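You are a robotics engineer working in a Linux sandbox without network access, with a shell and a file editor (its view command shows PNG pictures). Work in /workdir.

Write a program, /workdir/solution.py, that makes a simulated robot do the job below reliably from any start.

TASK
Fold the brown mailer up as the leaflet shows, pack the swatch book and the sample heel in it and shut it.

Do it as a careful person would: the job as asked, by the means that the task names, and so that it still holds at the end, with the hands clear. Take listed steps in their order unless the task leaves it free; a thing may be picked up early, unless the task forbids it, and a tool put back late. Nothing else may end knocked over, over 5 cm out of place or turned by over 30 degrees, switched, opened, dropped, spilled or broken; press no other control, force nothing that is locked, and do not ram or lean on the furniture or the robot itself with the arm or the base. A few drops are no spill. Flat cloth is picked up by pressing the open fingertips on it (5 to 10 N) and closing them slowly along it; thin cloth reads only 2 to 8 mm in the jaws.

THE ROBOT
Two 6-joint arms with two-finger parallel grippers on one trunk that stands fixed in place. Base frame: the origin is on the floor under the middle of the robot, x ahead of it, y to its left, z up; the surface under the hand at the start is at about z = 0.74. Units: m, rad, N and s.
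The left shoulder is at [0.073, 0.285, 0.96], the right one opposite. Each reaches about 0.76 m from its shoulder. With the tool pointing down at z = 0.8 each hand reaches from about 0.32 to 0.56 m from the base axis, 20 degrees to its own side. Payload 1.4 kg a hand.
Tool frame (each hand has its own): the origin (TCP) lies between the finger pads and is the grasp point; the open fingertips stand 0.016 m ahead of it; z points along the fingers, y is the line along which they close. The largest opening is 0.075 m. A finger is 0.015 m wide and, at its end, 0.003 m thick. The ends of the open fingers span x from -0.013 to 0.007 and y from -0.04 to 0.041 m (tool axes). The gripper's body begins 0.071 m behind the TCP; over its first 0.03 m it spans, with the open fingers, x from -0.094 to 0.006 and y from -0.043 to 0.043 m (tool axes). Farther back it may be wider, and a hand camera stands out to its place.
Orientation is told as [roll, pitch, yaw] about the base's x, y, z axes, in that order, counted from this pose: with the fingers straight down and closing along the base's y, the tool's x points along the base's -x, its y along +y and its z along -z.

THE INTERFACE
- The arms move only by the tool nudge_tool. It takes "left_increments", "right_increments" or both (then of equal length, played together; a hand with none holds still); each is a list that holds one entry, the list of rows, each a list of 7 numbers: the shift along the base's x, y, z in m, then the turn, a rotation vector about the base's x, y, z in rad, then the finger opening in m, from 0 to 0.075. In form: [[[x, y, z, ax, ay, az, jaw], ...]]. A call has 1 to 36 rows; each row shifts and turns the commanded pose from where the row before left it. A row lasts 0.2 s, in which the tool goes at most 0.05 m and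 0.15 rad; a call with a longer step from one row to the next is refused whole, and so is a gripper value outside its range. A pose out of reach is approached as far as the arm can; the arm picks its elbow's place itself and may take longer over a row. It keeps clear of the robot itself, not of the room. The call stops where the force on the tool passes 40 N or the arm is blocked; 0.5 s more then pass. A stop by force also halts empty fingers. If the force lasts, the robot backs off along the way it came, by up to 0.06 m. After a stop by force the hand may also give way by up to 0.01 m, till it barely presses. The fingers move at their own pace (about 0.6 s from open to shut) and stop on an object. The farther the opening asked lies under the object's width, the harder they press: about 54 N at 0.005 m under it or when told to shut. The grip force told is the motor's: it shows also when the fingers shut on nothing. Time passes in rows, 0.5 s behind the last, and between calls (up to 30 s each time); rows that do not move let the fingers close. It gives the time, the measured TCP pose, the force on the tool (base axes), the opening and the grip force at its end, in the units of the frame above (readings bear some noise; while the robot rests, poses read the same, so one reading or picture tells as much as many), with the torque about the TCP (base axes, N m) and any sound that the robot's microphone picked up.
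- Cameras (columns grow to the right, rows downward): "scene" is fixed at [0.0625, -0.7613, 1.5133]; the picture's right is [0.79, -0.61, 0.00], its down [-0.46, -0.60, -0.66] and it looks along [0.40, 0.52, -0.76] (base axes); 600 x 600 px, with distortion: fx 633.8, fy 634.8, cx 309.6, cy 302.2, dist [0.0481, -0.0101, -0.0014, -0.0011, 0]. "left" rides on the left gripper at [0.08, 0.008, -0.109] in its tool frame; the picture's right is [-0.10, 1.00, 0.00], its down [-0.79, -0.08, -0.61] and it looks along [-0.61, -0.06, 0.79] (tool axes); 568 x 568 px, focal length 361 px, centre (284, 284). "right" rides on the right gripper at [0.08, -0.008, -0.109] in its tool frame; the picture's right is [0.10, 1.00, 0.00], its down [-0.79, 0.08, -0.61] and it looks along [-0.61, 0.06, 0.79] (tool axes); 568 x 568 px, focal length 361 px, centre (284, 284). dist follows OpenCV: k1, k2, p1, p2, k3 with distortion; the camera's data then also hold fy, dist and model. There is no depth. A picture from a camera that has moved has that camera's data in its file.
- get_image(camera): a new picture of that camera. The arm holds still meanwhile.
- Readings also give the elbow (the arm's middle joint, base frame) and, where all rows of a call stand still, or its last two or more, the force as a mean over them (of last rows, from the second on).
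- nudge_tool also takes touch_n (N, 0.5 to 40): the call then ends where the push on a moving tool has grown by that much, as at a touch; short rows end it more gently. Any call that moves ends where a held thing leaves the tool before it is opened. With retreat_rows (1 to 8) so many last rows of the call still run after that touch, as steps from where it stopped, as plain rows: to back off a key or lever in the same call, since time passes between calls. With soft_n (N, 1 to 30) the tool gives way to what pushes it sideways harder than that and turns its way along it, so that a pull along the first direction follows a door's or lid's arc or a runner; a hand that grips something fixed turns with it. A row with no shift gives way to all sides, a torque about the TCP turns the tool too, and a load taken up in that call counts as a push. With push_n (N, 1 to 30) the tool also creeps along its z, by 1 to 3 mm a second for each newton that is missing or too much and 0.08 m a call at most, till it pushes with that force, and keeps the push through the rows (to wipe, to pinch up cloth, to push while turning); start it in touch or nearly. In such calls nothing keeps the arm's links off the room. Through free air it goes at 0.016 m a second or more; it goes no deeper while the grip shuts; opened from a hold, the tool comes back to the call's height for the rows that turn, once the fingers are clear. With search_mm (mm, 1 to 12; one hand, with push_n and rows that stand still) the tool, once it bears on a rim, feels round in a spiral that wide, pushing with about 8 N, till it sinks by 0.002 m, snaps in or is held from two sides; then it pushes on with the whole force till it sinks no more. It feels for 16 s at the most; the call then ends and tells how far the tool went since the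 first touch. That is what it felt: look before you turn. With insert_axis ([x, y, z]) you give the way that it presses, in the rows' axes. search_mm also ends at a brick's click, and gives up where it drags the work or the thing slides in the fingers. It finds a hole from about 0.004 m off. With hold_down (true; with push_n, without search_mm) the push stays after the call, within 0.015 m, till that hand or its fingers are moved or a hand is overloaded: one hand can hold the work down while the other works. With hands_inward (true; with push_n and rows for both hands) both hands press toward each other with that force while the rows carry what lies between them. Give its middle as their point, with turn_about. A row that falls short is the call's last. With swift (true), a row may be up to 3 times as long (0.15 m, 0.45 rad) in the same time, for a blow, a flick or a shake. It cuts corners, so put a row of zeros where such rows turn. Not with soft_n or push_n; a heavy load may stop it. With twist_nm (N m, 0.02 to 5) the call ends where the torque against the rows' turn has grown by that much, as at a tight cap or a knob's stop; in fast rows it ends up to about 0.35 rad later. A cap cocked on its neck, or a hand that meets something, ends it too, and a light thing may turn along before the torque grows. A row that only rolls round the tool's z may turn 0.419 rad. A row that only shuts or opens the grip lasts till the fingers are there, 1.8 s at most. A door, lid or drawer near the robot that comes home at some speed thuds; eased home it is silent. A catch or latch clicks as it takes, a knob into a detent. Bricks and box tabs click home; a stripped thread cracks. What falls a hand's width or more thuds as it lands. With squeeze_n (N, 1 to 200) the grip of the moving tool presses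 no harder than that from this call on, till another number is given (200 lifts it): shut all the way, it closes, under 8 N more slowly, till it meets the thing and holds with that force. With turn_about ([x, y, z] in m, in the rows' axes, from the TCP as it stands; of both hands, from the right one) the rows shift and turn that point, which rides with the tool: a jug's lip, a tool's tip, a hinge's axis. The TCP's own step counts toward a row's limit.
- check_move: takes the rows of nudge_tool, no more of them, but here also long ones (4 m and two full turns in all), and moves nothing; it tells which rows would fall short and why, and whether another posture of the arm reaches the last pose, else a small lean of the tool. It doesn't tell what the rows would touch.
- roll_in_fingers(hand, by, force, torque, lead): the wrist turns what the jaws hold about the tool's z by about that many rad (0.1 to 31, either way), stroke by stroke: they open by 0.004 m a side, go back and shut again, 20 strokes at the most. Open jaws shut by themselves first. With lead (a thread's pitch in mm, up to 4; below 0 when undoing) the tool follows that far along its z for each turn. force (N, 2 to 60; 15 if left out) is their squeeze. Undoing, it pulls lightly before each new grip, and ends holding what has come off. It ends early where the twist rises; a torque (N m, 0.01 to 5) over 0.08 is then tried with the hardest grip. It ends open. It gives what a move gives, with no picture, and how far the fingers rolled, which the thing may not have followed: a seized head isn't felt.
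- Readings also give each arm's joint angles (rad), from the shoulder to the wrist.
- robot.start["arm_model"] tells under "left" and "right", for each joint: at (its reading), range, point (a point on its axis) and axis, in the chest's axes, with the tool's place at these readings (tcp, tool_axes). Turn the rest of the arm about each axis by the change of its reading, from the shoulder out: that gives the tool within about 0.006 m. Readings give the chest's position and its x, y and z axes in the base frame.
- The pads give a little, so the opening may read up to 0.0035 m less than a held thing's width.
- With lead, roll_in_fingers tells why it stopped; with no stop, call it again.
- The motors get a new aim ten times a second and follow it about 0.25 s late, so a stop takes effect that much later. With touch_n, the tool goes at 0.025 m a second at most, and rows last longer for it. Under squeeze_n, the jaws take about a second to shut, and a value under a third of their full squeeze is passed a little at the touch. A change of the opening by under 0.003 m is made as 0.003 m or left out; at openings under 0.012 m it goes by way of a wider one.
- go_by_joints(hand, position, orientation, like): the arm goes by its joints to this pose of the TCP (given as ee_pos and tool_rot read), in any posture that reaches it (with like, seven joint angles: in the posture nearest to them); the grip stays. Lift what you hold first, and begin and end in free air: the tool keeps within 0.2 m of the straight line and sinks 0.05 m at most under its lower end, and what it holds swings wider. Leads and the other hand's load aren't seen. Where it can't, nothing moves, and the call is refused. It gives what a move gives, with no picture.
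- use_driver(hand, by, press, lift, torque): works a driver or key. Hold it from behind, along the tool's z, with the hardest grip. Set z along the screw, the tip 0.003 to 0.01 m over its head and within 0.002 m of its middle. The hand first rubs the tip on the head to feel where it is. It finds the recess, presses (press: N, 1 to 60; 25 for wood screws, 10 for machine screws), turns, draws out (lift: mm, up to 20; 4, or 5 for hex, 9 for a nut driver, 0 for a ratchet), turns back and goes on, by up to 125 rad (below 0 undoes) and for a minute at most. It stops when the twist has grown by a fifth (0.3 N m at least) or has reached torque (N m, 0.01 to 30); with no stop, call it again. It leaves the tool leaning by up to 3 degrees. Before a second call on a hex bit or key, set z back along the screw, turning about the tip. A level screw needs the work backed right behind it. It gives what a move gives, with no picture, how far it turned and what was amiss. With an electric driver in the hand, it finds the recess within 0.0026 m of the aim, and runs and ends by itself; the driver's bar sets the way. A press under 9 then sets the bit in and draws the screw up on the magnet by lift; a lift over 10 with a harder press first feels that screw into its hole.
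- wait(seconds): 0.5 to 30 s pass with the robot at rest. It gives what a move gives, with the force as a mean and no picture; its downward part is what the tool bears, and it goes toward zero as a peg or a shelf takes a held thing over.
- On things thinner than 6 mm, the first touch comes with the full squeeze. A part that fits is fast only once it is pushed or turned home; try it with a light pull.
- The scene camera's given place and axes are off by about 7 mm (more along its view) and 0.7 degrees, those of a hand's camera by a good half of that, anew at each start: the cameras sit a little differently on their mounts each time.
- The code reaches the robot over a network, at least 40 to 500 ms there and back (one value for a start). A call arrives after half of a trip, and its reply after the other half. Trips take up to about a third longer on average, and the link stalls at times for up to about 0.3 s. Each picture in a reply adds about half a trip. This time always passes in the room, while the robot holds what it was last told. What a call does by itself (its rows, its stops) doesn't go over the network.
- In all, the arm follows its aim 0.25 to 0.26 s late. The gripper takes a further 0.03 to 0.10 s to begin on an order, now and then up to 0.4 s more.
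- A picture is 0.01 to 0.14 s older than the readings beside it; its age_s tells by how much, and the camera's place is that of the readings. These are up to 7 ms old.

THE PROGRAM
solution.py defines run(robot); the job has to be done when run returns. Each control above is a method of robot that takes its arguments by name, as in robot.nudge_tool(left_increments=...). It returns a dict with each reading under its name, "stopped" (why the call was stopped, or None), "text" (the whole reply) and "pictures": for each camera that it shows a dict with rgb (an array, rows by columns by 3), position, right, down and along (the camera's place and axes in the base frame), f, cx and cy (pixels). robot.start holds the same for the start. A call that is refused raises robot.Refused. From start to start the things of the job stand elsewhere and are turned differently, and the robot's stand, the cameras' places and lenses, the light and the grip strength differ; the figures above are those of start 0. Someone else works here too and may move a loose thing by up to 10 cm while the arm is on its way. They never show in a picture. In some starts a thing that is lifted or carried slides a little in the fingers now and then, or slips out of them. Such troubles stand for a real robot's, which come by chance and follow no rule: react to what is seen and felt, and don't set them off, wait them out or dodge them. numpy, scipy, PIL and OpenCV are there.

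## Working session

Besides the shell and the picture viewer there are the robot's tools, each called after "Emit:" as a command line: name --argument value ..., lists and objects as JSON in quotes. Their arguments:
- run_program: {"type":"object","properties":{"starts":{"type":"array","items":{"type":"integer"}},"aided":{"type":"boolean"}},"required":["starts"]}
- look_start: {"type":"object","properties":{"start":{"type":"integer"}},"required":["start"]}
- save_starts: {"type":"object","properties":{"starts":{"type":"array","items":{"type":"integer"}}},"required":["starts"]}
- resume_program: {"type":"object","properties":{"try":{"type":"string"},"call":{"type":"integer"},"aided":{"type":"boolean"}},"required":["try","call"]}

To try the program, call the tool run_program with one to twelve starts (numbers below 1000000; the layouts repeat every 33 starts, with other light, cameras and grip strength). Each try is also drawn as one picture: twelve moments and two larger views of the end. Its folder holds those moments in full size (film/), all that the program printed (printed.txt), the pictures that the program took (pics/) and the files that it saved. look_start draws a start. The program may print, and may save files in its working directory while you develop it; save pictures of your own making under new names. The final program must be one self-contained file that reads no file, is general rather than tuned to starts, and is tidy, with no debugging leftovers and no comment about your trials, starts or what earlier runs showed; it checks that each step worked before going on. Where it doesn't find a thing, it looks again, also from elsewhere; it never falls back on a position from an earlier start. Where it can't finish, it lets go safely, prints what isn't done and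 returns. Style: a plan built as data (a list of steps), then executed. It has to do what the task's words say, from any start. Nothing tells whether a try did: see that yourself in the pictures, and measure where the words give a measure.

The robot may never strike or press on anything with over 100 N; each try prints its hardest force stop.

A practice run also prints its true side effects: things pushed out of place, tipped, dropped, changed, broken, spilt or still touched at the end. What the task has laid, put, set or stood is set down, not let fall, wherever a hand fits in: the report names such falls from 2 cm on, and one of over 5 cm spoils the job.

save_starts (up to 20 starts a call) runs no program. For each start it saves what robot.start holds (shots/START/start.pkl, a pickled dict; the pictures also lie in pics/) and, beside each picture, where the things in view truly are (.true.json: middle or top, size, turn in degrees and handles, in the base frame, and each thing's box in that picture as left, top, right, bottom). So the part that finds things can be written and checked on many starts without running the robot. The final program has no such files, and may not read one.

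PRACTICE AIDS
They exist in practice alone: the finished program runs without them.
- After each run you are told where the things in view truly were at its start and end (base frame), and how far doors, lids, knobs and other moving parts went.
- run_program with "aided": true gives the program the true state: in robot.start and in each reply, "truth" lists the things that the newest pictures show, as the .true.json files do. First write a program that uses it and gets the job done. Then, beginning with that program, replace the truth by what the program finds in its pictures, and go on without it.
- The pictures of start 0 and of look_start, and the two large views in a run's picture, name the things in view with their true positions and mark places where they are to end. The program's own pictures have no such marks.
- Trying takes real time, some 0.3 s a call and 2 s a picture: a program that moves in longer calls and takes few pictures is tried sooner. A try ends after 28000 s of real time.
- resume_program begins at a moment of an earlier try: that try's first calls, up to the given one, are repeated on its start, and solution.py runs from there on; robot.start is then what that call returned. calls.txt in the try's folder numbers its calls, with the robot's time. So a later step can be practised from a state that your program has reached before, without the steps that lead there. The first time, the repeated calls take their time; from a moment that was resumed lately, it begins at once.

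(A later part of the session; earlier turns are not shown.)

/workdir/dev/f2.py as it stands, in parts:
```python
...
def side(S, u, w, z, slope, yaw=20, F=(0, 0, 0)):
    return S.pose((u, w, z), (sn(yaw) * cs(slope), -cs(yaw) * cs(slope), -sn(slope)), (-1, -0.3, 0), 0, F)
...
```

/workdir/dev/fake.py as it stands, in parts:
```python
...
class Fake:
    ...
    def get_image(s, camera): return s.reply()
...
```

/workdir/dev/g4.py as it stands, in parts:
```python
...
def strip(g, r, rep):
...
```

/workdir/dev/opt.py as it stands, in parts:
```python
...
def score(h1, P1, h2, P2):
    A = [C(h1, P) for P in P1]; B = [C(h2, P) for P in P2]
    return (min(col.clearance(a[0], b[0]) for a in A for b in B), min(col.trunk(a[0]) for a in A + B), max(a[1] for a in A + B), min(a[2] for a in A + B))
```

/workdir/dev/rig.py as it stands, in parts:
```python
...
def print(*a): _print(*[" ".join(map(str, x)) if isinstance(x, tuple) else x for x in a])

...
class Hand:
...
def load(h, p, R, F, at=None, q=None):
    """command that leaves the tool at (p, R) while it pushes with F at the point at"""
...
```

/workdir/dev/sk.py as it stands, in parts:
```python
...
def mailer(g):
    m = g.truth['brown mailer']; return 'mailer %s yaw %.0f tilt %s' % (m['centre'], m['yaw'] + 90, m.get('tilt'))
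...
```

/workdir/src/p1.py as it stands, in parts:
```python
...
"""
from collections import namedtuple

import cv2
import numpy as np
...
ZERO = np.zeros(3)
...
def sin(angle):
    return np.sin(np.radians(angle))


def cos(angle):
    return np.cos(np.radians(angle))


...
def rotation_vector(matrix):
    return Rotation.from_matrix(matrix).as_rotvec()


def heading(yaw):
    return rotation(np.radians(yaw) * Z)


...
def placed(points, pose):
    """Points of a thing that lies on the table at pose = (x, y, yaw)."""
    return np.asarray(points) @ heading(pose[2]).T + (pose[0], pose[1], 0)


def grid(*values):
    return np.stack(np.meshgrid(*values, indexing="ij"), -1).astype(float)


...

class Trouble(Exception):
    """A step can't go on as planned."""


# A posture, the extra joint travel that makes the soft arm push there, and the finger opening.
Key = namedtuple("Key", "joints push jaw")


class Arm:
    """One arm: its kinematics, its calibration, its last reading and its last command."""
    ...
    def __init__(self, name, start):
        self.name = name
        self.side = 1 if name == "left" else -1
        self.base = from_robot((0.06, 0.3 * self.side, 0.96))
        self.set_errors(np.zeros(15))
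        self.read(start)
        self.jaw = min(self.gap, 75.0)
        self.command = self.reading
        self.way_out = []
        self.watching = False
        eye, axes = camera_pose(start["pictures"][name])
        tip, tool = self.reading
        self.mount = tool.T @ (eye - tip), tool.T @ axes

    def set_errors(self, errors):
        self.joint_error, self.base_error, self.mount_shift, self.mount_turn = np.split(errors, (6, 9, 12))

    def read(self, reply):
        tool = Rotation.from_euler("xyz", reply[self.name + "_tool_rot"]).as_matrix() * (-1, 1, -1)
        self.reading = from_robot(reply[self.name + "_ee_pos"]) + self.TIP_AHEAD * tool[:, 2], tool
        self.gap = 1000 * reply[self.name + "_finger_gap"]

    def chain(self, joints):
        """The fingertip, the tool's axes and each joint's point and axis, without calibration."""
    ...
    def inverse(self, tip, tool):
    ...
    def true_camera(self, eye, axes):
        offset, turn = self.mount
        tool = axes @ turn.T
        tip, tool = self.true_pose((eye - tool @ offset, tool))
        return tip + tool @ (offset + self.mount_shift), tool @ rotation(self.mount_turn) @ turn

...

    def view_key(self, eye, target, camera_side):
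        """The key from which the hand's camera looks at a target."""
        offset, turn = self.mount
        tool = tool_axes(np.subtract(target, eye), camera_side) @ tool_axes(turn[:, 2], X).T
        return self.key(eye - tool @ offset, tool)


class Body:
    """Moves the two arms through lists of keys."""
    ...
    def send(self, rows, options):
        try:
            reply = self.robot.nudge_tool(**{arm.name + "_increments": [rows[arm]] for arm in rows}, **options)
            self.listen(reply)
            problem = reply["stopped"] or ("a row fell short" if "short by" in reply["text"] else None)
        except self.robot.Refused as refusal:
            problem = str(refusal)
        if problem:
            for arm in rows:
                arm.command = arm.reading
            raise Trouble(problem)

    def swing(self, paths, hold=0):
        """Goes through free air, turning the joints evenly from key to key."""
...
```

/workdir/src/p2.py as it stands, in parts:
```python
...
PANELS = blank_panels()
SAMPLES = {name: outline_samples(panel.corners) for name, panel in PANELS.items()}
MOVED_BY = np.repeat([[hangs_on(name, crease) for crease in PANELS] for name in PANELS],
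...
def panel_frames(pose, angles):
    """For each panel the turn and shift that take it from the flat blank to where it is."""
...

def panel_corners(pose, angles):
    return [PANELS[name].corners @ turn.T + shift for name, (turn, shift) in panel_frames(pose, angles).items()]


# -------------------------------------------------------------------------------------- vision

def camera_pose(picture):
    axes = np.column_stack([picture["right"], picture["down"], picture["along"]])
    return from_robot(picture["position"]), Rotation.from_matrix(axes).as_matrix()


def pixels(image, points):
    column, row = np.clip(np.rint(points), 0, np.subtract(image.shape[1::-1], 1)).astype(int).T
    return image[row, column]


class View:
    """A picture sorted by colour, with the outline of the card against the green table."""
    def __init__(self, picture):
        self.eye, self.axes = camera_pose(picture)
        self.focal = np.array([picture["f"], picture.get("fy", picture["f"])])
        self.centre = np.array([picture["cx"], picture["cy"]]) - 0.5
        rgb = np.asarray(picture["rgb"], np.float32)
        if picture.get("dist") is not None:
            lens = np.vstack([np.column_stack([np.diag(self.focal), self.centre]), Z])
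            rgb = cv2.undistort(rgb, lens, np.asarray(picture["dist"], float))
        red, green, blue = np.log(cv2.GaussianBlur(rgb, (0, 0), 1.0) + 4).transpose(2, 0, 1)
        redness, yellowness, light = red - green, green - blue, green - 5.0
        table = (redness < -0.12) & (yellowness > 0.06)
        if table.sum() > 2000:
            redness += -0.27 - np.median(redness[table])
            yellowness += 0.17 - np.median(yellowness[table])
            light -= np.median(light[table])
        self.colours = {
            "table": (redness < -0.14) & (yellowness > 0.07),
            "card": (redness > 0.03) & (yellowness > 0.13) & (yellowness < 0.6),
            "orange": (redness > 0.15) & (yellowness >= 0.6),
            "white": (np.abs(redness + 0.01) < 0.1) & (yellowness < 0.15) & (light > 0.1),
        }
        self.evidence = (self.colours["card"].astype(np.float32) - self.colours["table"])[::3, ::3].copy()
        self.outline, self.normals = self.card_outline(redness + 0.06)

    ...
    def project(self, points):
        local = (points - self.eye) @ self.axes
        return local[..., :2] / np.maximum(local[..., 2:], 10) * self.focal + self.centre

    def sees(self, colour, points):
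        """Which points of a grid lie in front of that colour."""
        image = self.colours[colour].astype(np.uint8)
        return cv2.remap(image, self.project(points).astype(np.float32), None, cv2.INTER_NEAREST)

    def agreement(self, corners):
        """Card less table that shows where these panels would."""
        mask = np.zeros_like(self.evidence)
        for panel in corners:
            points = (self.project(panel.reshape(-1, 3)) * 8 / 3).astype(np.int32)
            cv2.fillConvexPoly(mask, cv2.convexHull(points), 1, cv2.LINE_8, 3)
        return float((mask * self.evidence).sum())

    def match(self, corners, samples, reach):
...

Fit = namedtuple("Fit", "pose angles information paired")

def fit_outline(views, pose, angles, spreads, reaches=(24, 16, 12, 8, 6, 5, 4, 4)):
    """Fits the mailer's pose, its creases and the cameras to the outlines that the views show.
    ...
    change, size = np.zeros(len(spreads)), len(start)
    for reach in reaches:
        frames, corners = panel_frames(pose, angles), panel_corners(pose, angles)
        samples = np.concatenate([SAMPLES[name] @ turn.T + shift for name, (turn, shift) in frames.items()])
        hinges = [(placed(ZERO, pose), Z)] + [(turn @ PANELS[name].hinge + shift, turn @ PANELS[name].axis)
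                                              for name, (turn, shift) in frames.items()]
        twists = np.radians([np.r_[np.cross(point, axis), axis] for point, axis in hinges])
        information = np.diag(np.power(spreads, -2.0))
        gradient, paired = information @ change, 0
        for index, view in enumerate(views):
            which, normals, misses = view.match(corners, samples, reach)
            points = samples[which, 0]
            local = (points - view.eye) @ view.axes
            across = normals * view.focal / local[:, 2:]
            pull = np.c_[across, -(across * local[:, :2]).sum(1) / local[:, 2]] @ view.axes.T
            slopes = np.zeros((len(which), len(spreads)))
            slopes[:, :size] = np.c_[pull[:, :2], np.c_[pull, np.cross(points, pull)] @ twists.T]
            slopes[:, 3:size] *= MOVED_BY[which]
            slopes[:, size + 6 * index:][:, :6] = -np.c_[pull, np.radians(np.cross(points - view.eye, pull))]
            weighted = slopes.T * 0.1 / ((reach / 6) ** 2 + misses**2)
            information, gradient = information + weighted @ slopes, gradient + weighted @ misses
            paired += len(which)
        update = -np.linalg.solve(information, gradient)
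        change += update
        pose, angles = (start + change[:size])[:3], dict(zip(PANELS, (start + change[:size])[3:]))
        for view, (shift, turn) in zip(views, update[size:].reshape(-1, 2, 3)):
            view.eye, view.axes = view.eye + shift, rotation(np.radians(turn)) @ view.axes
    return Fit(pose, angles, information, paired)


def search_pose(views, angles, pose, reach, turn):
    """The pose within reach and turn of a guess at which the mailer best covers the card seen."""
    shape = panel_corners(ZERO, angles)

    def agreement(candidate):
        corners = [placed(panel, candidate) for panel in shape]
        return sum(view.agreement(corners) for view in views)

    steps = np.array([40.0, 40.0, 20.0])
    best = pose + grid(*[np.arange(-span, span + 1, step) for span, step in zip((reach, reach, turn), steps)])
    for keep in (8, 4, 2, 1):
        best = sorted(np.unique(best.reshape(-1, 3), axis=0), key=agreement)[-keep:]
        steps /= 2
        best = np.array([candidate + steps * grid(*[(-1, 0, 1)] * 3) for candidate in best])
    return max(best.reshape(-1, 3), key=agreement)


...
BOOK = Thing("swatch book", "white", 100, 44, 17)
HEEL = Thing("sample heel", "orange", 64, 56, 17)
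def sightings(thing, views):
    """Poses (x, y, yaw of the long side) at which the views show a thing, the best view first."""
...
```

```bash
cd /workdir && python3 - <<'EOF'
s = open('src/p1.py').read()
s = s.replace('''class Trouble(Exception):
    """A step can't go on as planned."""

''', '''class Trouble(Exception):
    """A step can't go on as planned."""


class Slipped(Trouble):
    """What was between the fingers has left them."""

''')
s = s.replace('''        self.command = self.reading
        self.way_out = []
        self.watching = False
''', '''        self.command = self.reading
        self.watching = False
''')
s = s.replace('''    def view_key(self''', '''    def backed(self, key, distance):
        """The unloaded key so far behind another, along the fingers."""
        tip, tool, _ = self.chain(key.joints)
        return Key(self.inverse(tip - distance * tool[:, 2], tool), 0, key.jaw)

    def leeway(self, key):
        """How far the joints stay from the ends of their ranges."""
        return min(np.min(key.joints - self.RANGE[0]), np.min(self.RANGE[1] - key.joints))

    def view_key(self''')
s = s.replace('''            raise Trouble(problem)
''', '''            raise (Slipped if "left the tool" in problem else Trouble)(problem)
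''')
open('src/p1.py', 'w').write(s)
EOF
cat > src/p3.py <<'EOF'
# ------------------------------------------------------------------------------------- looking

CELL = 10
CELLS = grid(np.arange(0, 900, CELL), np.arange(-750, 750, CELL), [0])[:, :, 0]
FOOTPRINT = np.concatenate(list(SAMPLES.values()))[::10, 0]
ARM_SPREADS = np.r_[np.radians([1, 1, 1.5, 3, 3, 3]), [10] * 3, [4] * 3, np.radians([0.5] * 3)]


def locate_camera(view, pose):
    """Corrects a view by the flat blank; gives the weights that its shift and turn deserve."""
    spreads = np.r_[[1e-3] * (3 + len(PANELS)), [30] * 3, [6] * 3]
    fit = fit_outline([view], pose, {}, spreads, (50, 50, 40, 40, 30, 30, 20, 14, 10, 8, 6, 5, 4, 4))
    noise = np.diag(np.square([0.5] * 3 + [0.1] * 3))
    return np.linalg.inv(np.linalg.cholesky(np.linalg.inv(fit.information[-6:, -6:]) + noise))


def calibrate(shots, pose):
    """Fits each arm's errors to its views of the flat blank; gives the blank's pose and the misfits."""
    located = [(arm, view, locate_camera(view, pose)) for arm, views in shots.items() for view in views]

    def misses(values):
        for arm, errors in zip(shots, values[3:].reshape(len(shots), -1)):
            arm.set_errors(errors * ARM_SPREADS)
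        found = []
        for arm, view, weights in located:
            eye, axes = arm.true_camera(*view.as_read)
            seen = placed(view.eye - placed(ZERO, pose), pose * (1, 1, 0) + values[:3])
            turn = rotation_vector(axes @ (heading(values[2]) @ view.axes).T)
            found.append(weights @ np.r_[eye - seen, np.degrees(turn)])
        return np.array(found)

    values, trust = np.zeros(3 + len(ARM_SPREADS) * len(shots)), 1
    for _ in range(4):
        values = least_squares(lambda guess: np.r_[(trust * misses(guess)).ravel(), guess[3:]], values, max_nfev=4).x
        misfits = np.linalg.norm(misses(values), axis=1, keepdims=True)
        trust = 1 / np.hypot(1, misfits / 5)
    return pose + values[:3], misfits


class Job:
    """The body and what it has seen of the mailer, the things to pack and the table."""

    def __init__(self, robot):
        self.body = Body(robot)
        self.arms = self.body.arms
        self.scene_camera = camera_pose(robot.start["pictures"]["scene"])
        self.pose = None
        self.angles = dict.fromkeys(PANELS, 0.0)
        self.places = {}
        self.free = np.zeros(CELLS.shape[:2], bool)
        self.hold = self.holder = None

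    def hand(self, name, pose=None):
        return Hand(self.body, self.arms[name], self.pose if pose is None else pose)

    def view(self, camera):
        view = View(self.body.robot.get_image(camera=camera)["pictures"][camera])
        view.eye, view.axes = self.arms[camera].true_camera(*view.as_read) if camera in self.arms else self.scene_camera
        return view

    def view_from(self, arm, spin, eye, target):
        """A hand's view from a place on its own side, with its camera spun out from the robot's side."""
        key = arm.view_key(np.multiply(eye, (1, arm.side, 1)), target, (-cos(spin), arm.side * sin(spin), 0))
        self.body.swing({arm: [key]}, hold=1)
        return self.view(arm.name)

    def views(self):
        return [self.view(name) for name, arm in self.arms.items() if arm.watching] + [self.view("scene")]

    def note_free(self, views):
        for view in views:
            self.free |= view.sees("table", CELLS) > 0

    def note_covered(self, outline):
        """Counts the table under one of the job's own things as free."""
        mask = np.zeros(self.free.shape, np.uint8)
        cv2.fillPoly(mask, [np.rint((outline - CELLS[0, 0])[:, 1::-1] / CELL).astype(np.int32)], 1)
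        self.free |= cv2.dilate(mask, np.ones((3, 3), np.uint8)) > 0

    def blocked(self, points):
        """How many of these points are not over free table."""
        return np.sum(~pixels(self.free, (points - CELLS[0, 0])[:, 1::-1] / CELL))

    def look(self, expected=()):
        """Sees anew where the mailer is and how it is folded; gives how far it has moved."""
        views = self.views()
        angles = {**self.angles, **dict(expected)}
        fit = fit_mailer(views, self.pose, angles, expected)
        if fit.bare > 0.02:
            again = fit_mailer(views, search_pose(views, angles, self.pose, 120, 40), angles, expected)
            fit = min(fit, again, key=lambda candidate: candidate.bare)
        if fit.bare > 0.2:
            raise Trouble("the mailer doesn't look as it should")
        moved = apart(fit.pose, self.pose)
        self.pose, self.angles = fit.pose, fit.angles
        return moved


def apart(pose, other):
    """About how far the walls move between two poses of the mailer."""
    return np.linalg.norm(np.subtract(pose, other) * (1, 1, 2))


EOF
python3 - <<'EOF'
s = open('/workdir/src/p2.py').read()
s = s.replace('''        self.eye, self.axes = camera_pose(picture)
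''', '''        self.as_read = self.eye, self.axes = camera_pose(picture)
''')
s = s.replace('''    def agreement(self, corners):
        """Card less table that shows where these panels would."""
        mask = np.zeros_like(self.evidence)
        for panel in corners:
            points = (self.project(panel.reshape(-1, 3)) * 8 / 3).astype(np.int32)
            cv2.fillConvexPoly(mask, cv2.convexHull(points), 1, cv2.LINE_8, 3)
        return float((mask * self.evidence).sum())
''', '''    def behind(self, corners):
        """How much card and how much table show where panels with these corners would."""
        mask = np.zeros(self.evidence.shape[:2], np.uint8)
        for points in by_panel((self.project(corners) * 8 / 3).astype(np.int32)):
            cv2.fillConvexPoly(mask, cv2.convexHull(points), 1, cv2.LINE_8, 3)
        return np.multiply(cv2.mean(self.evidence, mask)[:2], cv2.countNonZero(mask))
''')
s = s.replace('''        self.evidence = (self.colours["card"].astype(np.float32) - self.colours["table"])[::3, ::3].copy()
''', '''        self.evidence = np.dstack([self.colours["card"], self.colours["table"]])[::3, ::3].astype(np.uint8)
''')
s = s.replace('''        for panel in corners:
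            low, high = np.rint(self.project(panel) * 8).astype(np.int32)
''', '''        for points in by_panel(np.rint(self.project(corners) * 8).astype(np.int32)):
            low, high = points.reshape(2, -1, 2)
''')
s = s.replace('''def panel_corners(pose, angles):
    return [PANELS[name].corners @ turn.T + shift for name, (turn, shift) in panel_frames(pose, angles).items()]
''', '''def panel_corners(pose, angles):
    return np.concatenate([PANELS[name].corners.reshape(-1, 3) @ turn.T + shift
                           for name, (turn, shift) in panel_frames(pose, angles).items()])


def by_panel(corners):
    return [corners[first:last] for first, last in zip(FIRST_CORNERS, FIRST_CORNERS[1:])]
''')
s = s.replace('''SAMPLES = {name''', '''FIRST_CORNERS = np.cumsum([0] + [panel.corners.size // 3 for panel in PANELS.values()])
SAMPLES = {name''')
s = s.replace('Fit = namedtuple("Fit", "pose angles information paired")', '''def agreement(views, corners):
    card, table = sum(view.behind(corners) for view in views)
    return card - table


# bare is the share of the fitted mailer in whose place the views show table.
Fit = namedtuple("Fit", "pose angles information bare")''')
s = s.replace('''        gradient, paired = information @ change, 0
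''', '''        gradient = information @ change
''').replace('''            paired += len(which)
''', '')
s = s.replace('''    return Fit(pose, angles, information, paired)
''', '''    card, table = sum(view.behind(panel_corners(pose, angles)) for view in views)
    return Fit(pose, angles, information, (table + 1) / (card + table + 1))


def fit_mailer(views, pose, angles, unsure):
    """Fits the mailer near a pose; the unsure creases may be at any angle."""
    views, angles = [copy(view) for view in views], dict(angles)
    cameras = [1.5, 1.5, 1.5, 0.2, 0.2, 0.2] * len(views)
    if unsure:
        pose = fit_outline(views, pose, angles, np.r_[20, 20, 10, [1] * len(PANELS), cameras], (24, 16, 8)).pose
    for name, usual in [(name, angles[name]) for name in unsure] * 2:
        angles[name] = max(usual + np.arange(-120, 61, 10), key=lambda angle: agreement(
            views, panel_corners(pose, {**angles, name: angle})) - 0.7 * abs(angle - usual))
    return fit_outline(views, pose, angles, np.r_[20, 20, 10, [6] * len(PANELS), cameras])
''')
s = s.replace('''    def agreement(candidate):
        corners = [placed(panel, candidate) for panel in shape]
        return sum(view.agreement(corners) for view in views)
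''', '''    def score(candidate):
        return agreement(views, placed(shape, candidate))
''').replace('key=agreement)', 'key=score)')
open('/workdir/src/p2.py', 'w').write(s)
s = open('/workdir/src/p1.py').read()
s = s.replace("from collections import namedtuple\n", "from collections import namedtuple\nfrom copy import copy\n")
open('/workdir/src/p1.py', 'w').write(s)
EOF
cat > build.sh <<'EOF'
#!/bin/bash
# concatenates src/p*.py into dev/sol.py
cd /workdir; python3 - <<'EOT'
import glob
open('dev/sol.py', 'w').write('\n\n\n'.join(open(f).read().strip('\n') for f in sorted(glob.glob('src/p*.py'))) + '\n')
EOT
EOF
chmod +x build.sh; ./build.sh
cat > dev/u1.py <<'EOF'
import pickle, time, sys
from sol import *
np.set_printoptions(precision=2, suppress=True, linewidth=180)
for n in (5, 1, 12, 28):
    S = pickle.load(open(f'/workdir/runs/073_start{n}/shots.pkl', 'rb')); st = pickle.load(open(f'/workdir/shots/{n}/start.pkl', 'rb'))
    arms = {k: Arm(k, st) for k in ('left', 'right')}; T = S[-1]['truth']; m = T['brown mailer']
    t = time.time(); V = [(s['cam'], View(s['pic'])) for s in S[:-1]]; print('views', (time.time() - t) / len(V))
    t = time.time(); pose = search_pose([V[0][1], V[1][1], V[17][1]], {}, np.array([400., -60, 0]), 240, 180); print(n, 'search', pose, m['centre'], m['yaw'] + 90, time.time() - t)
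    t = time.time(); shots = {a: [v for c, v in V if c == k][:8] for k, a in arms.items()}
    pose, mis = calibrate(shots, pose); print(pose, mis.ravel(), time.time() - t)
    for k, a in arms.items(): print(k, np.degrees(a.joint_error), a.base_error, a.mount_shift, np.degrees(a.mount_turn), np.abs(a.chain(a.inverse(*a.reading))[0] - a.reading[0]).max())
    for c, v in V[1:]: v.eye, v.axes = arms[c].true_camera(*v.as_read)
    t = time.time(); f = fit_mailer([V[10][1], V[28][1]], pose + (8, -5, 2), dict.fromkeys(PANELS, 0.) | {'back': 41}, {'back': 41}); print(f.pose, np.array(list(f.angles.values())).round(1), f.bare, time.time() - t)
    for th in (BOOK, HEEL):
        t = time.time(); print(th.name, T[th.name]['centre'], T[th.name]['yaw'], *sightings(th, [v for c, v in V])[:4], time.time() - t)
EOF
cd dev && python3 u1.py
```

```text
views 0.010319384661587801
5 search [395.  -95.    2.5] [0.395, -0.087, 0.741] 2.0 0.9272384643554688
[386.71 -85.11   1.98] [3.83 2.15 0.67 1.09 1.72 1.75 1.62 1.64 1.68 2.81 3.06 1.88 1.63 2.08 1.67 2.53] 2.4181571006774902
left [-0.08 -0.31  0.95  1.01 -1.95  0.25] [-3.52 -3.67 -1.31] [-4.05 -2.28  2.58] [-0.23 -0.14  0.07] 5.684341886080802e-14
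right [-0.3   0.04  0.62  2.71  0.28 -1.71] [3.52 3.67 2.3 ] [-1.5  -1.17 -1.91] [-0.    0.13 -0.  ] 8.526512829121202e-14
[386.99 -84.59   2.23] [ 0.   0.9  0.4 -0.4 -0.1 -0.3  0.3 -0.1  0.2  0.3  0.   0.8  0.3  1.1 -0.9 -1.1 -0.3] 0.026714223322172076 0.07734441757202148
swatch book [0.324, 0.266, 0.748] 124.0 [317.62 266.08 -56.31] [313.63 265.67 -56.31] [314.89 263.52 -55.78] [315.19 264.95 -55.62] 1.422257900238037
sample heel [0.369, -0.461, 0.748] 30.0 [ 361.81 -446.65  -66.8 ] [ 371.17 -439.49  -74.05] [ 361.45 -433.09  -85.91] [ 358.55 -434.16  -62.24] 1.3493616580963135
views 0.009772828131011038
1 search [ 375. -190.   10.] [0.374, -0.162, 0.741] 10.0 0.907038688659668
[ 365.92 -159.67    9.84] [3.   3.18 1.38 2.18 1.85 3.2  2.92 1.11 1.93 3.41 1.92 2.66 2.52 4.71 1.6  2.35] 2.530492067337036
left [ 0.38 -0.13  0.6   4.09 -1.25  1.31] [ 4.77 -3.65 -6.34] [ 3.15  2.03 -6.38] [-0.72 -0.21 -0.02] 5.684341886080802e-14
right [ 0.11 -0.39  0.45  0.58  0.29 -1.55] [-4.77  3.65 -1.85] [-3.01  1.09  1.69] [ 0.57 -0.55 -0.07] 2.842170943040401e-14
[ 364.31 -159.2     9.92] [ 0.  -0.3 -0.5  0.4 -0.4 -0.3 -0.3 -0.1 -0.1 -0.2 -0.1 -0.1 -0.6  0.   0.   0.  -0.3] 0.01841675330461904 0.07568526268005371
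swatch book [0.37, 0.207, 0.748] 177.0 [361.72 211.03  -3.58] [362.71 209.39  -3.81] [362.37 209.95  -3.3 ] [363.1  209.58  -3.3 ] 1.4154527187347412
sample heel [0.433, -0.519, 0.748] -16.0 [631.4  250.41  14.04] [ 426.64 -497.     77.47] [ 427.75 -501.    -90.  ] [ 430.  -505.5  -90. ] 1.4330236911773682
views 0.008769577199762518
12 search [ 437.5  -160.    -26.25] [0.44, -0.153, 0.741] -26.0 0.8994014263153076
[ 438.01 -153.9   -25.87] [1.68 3.07 1.03 2.08 1.58 1.21 1.7  3.07 4.99 3.21 3.35 1.61 1.36 3.16 1.5  2.71] 2.5592548847198486
left [-0.13  0.57 -0.3   0.2  -1.48  0.62] [-4.9  -1.66  1.05] [ 0.58 -0.44 -6.55] [-0.19 -0.27  0.03] 2.842170943040401e-14
right [-0.22 -0.53  0.55  1.56  1.2   2.56] [ 4.9   1.66 -2.64] [1.81 2.11 4.05] [ 0.24 -0.29 -0.  ] 5.684341886080802e-14
[ 439.11 -154.62  -26.  ] [ 0.  -0.5  0.5 -0.6  0.3 -0.2 -0.2 -0.3  0.3  0.1  0.2  1.  -0.   0.  -0.3  1.1  1.3] 0.014400606341319634 0.08147072792053223
swatch book [0.452, 0.189, 0.748] -80.0 [452.26 186.81 -80.22] [451.46 186.17 -80.18] [452.41 184.48 -79.38] [446.74 192.04 -80.54] 1.454146146774292
sample heel [0.429, -0.513, 0.748] 5.0 [ 429.25 -505.5   -90.  ] [ 424.97 -498.6   -87.8 ] [ 426.25 -495.75  -90.  ] [ 427.   -494.25  -90.  ] 1.3973827362060547
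views 0.008658250172932943
28 search [ 337.5  -152.5    23.75] [0.335, -0.163, 0.741] 25.0 0.9286973476409912
[ 332.07 -166.83   24.59] [1.43 1.05 1.79 1.46 1.84 2.27 4.03 3.44 2.56 2.81 1.79 1.79 1.3  2.1  2.12 1.71] 2.533463954925537
left [ 0.39  0.32  0.25 -0.22  1.2  -4.04] [-1.8   1.13 -0.6 ] [-4.89 -1.57  7.31] [-0.53 -0.27 -0.07] 1.1368683772161603e-13
right [-0.63 -0.2   1.5  -0.06  0.17 -1.24] [ 1.8  -1.13  6.15] [-1.28 -4.19  3.1 ] [ 0.22 -0.29  0.11] 1.1368683772161603e-13
[ 331.21 -166.4    24.64] [ 0.   0.2 -0.5  0.3 -0.   0.9  0.   0.8 -0.8 -0.8  0.3  0.  -0.6  0.1 -0.5 -0.5 -0.4] 0.013237366619689954 0.07918214797973633
swatch book [0.4, 0.186, 0.748] 125.0 [401.82 184.8  -55.01] [401.27 183.97 -55.01] [402.3  181.01 -55.01] [403.93 178.7  -55.62] 1.4070208072662354
sample heel [0.348, -0.503, 0.748] -12.0 [ 346.8  -496.73   84.29] [701.13 286.88  45.  ] [ 343.81 -490.21   78.69] [ 349. -492.  -90.] 1.3634321689605713
```

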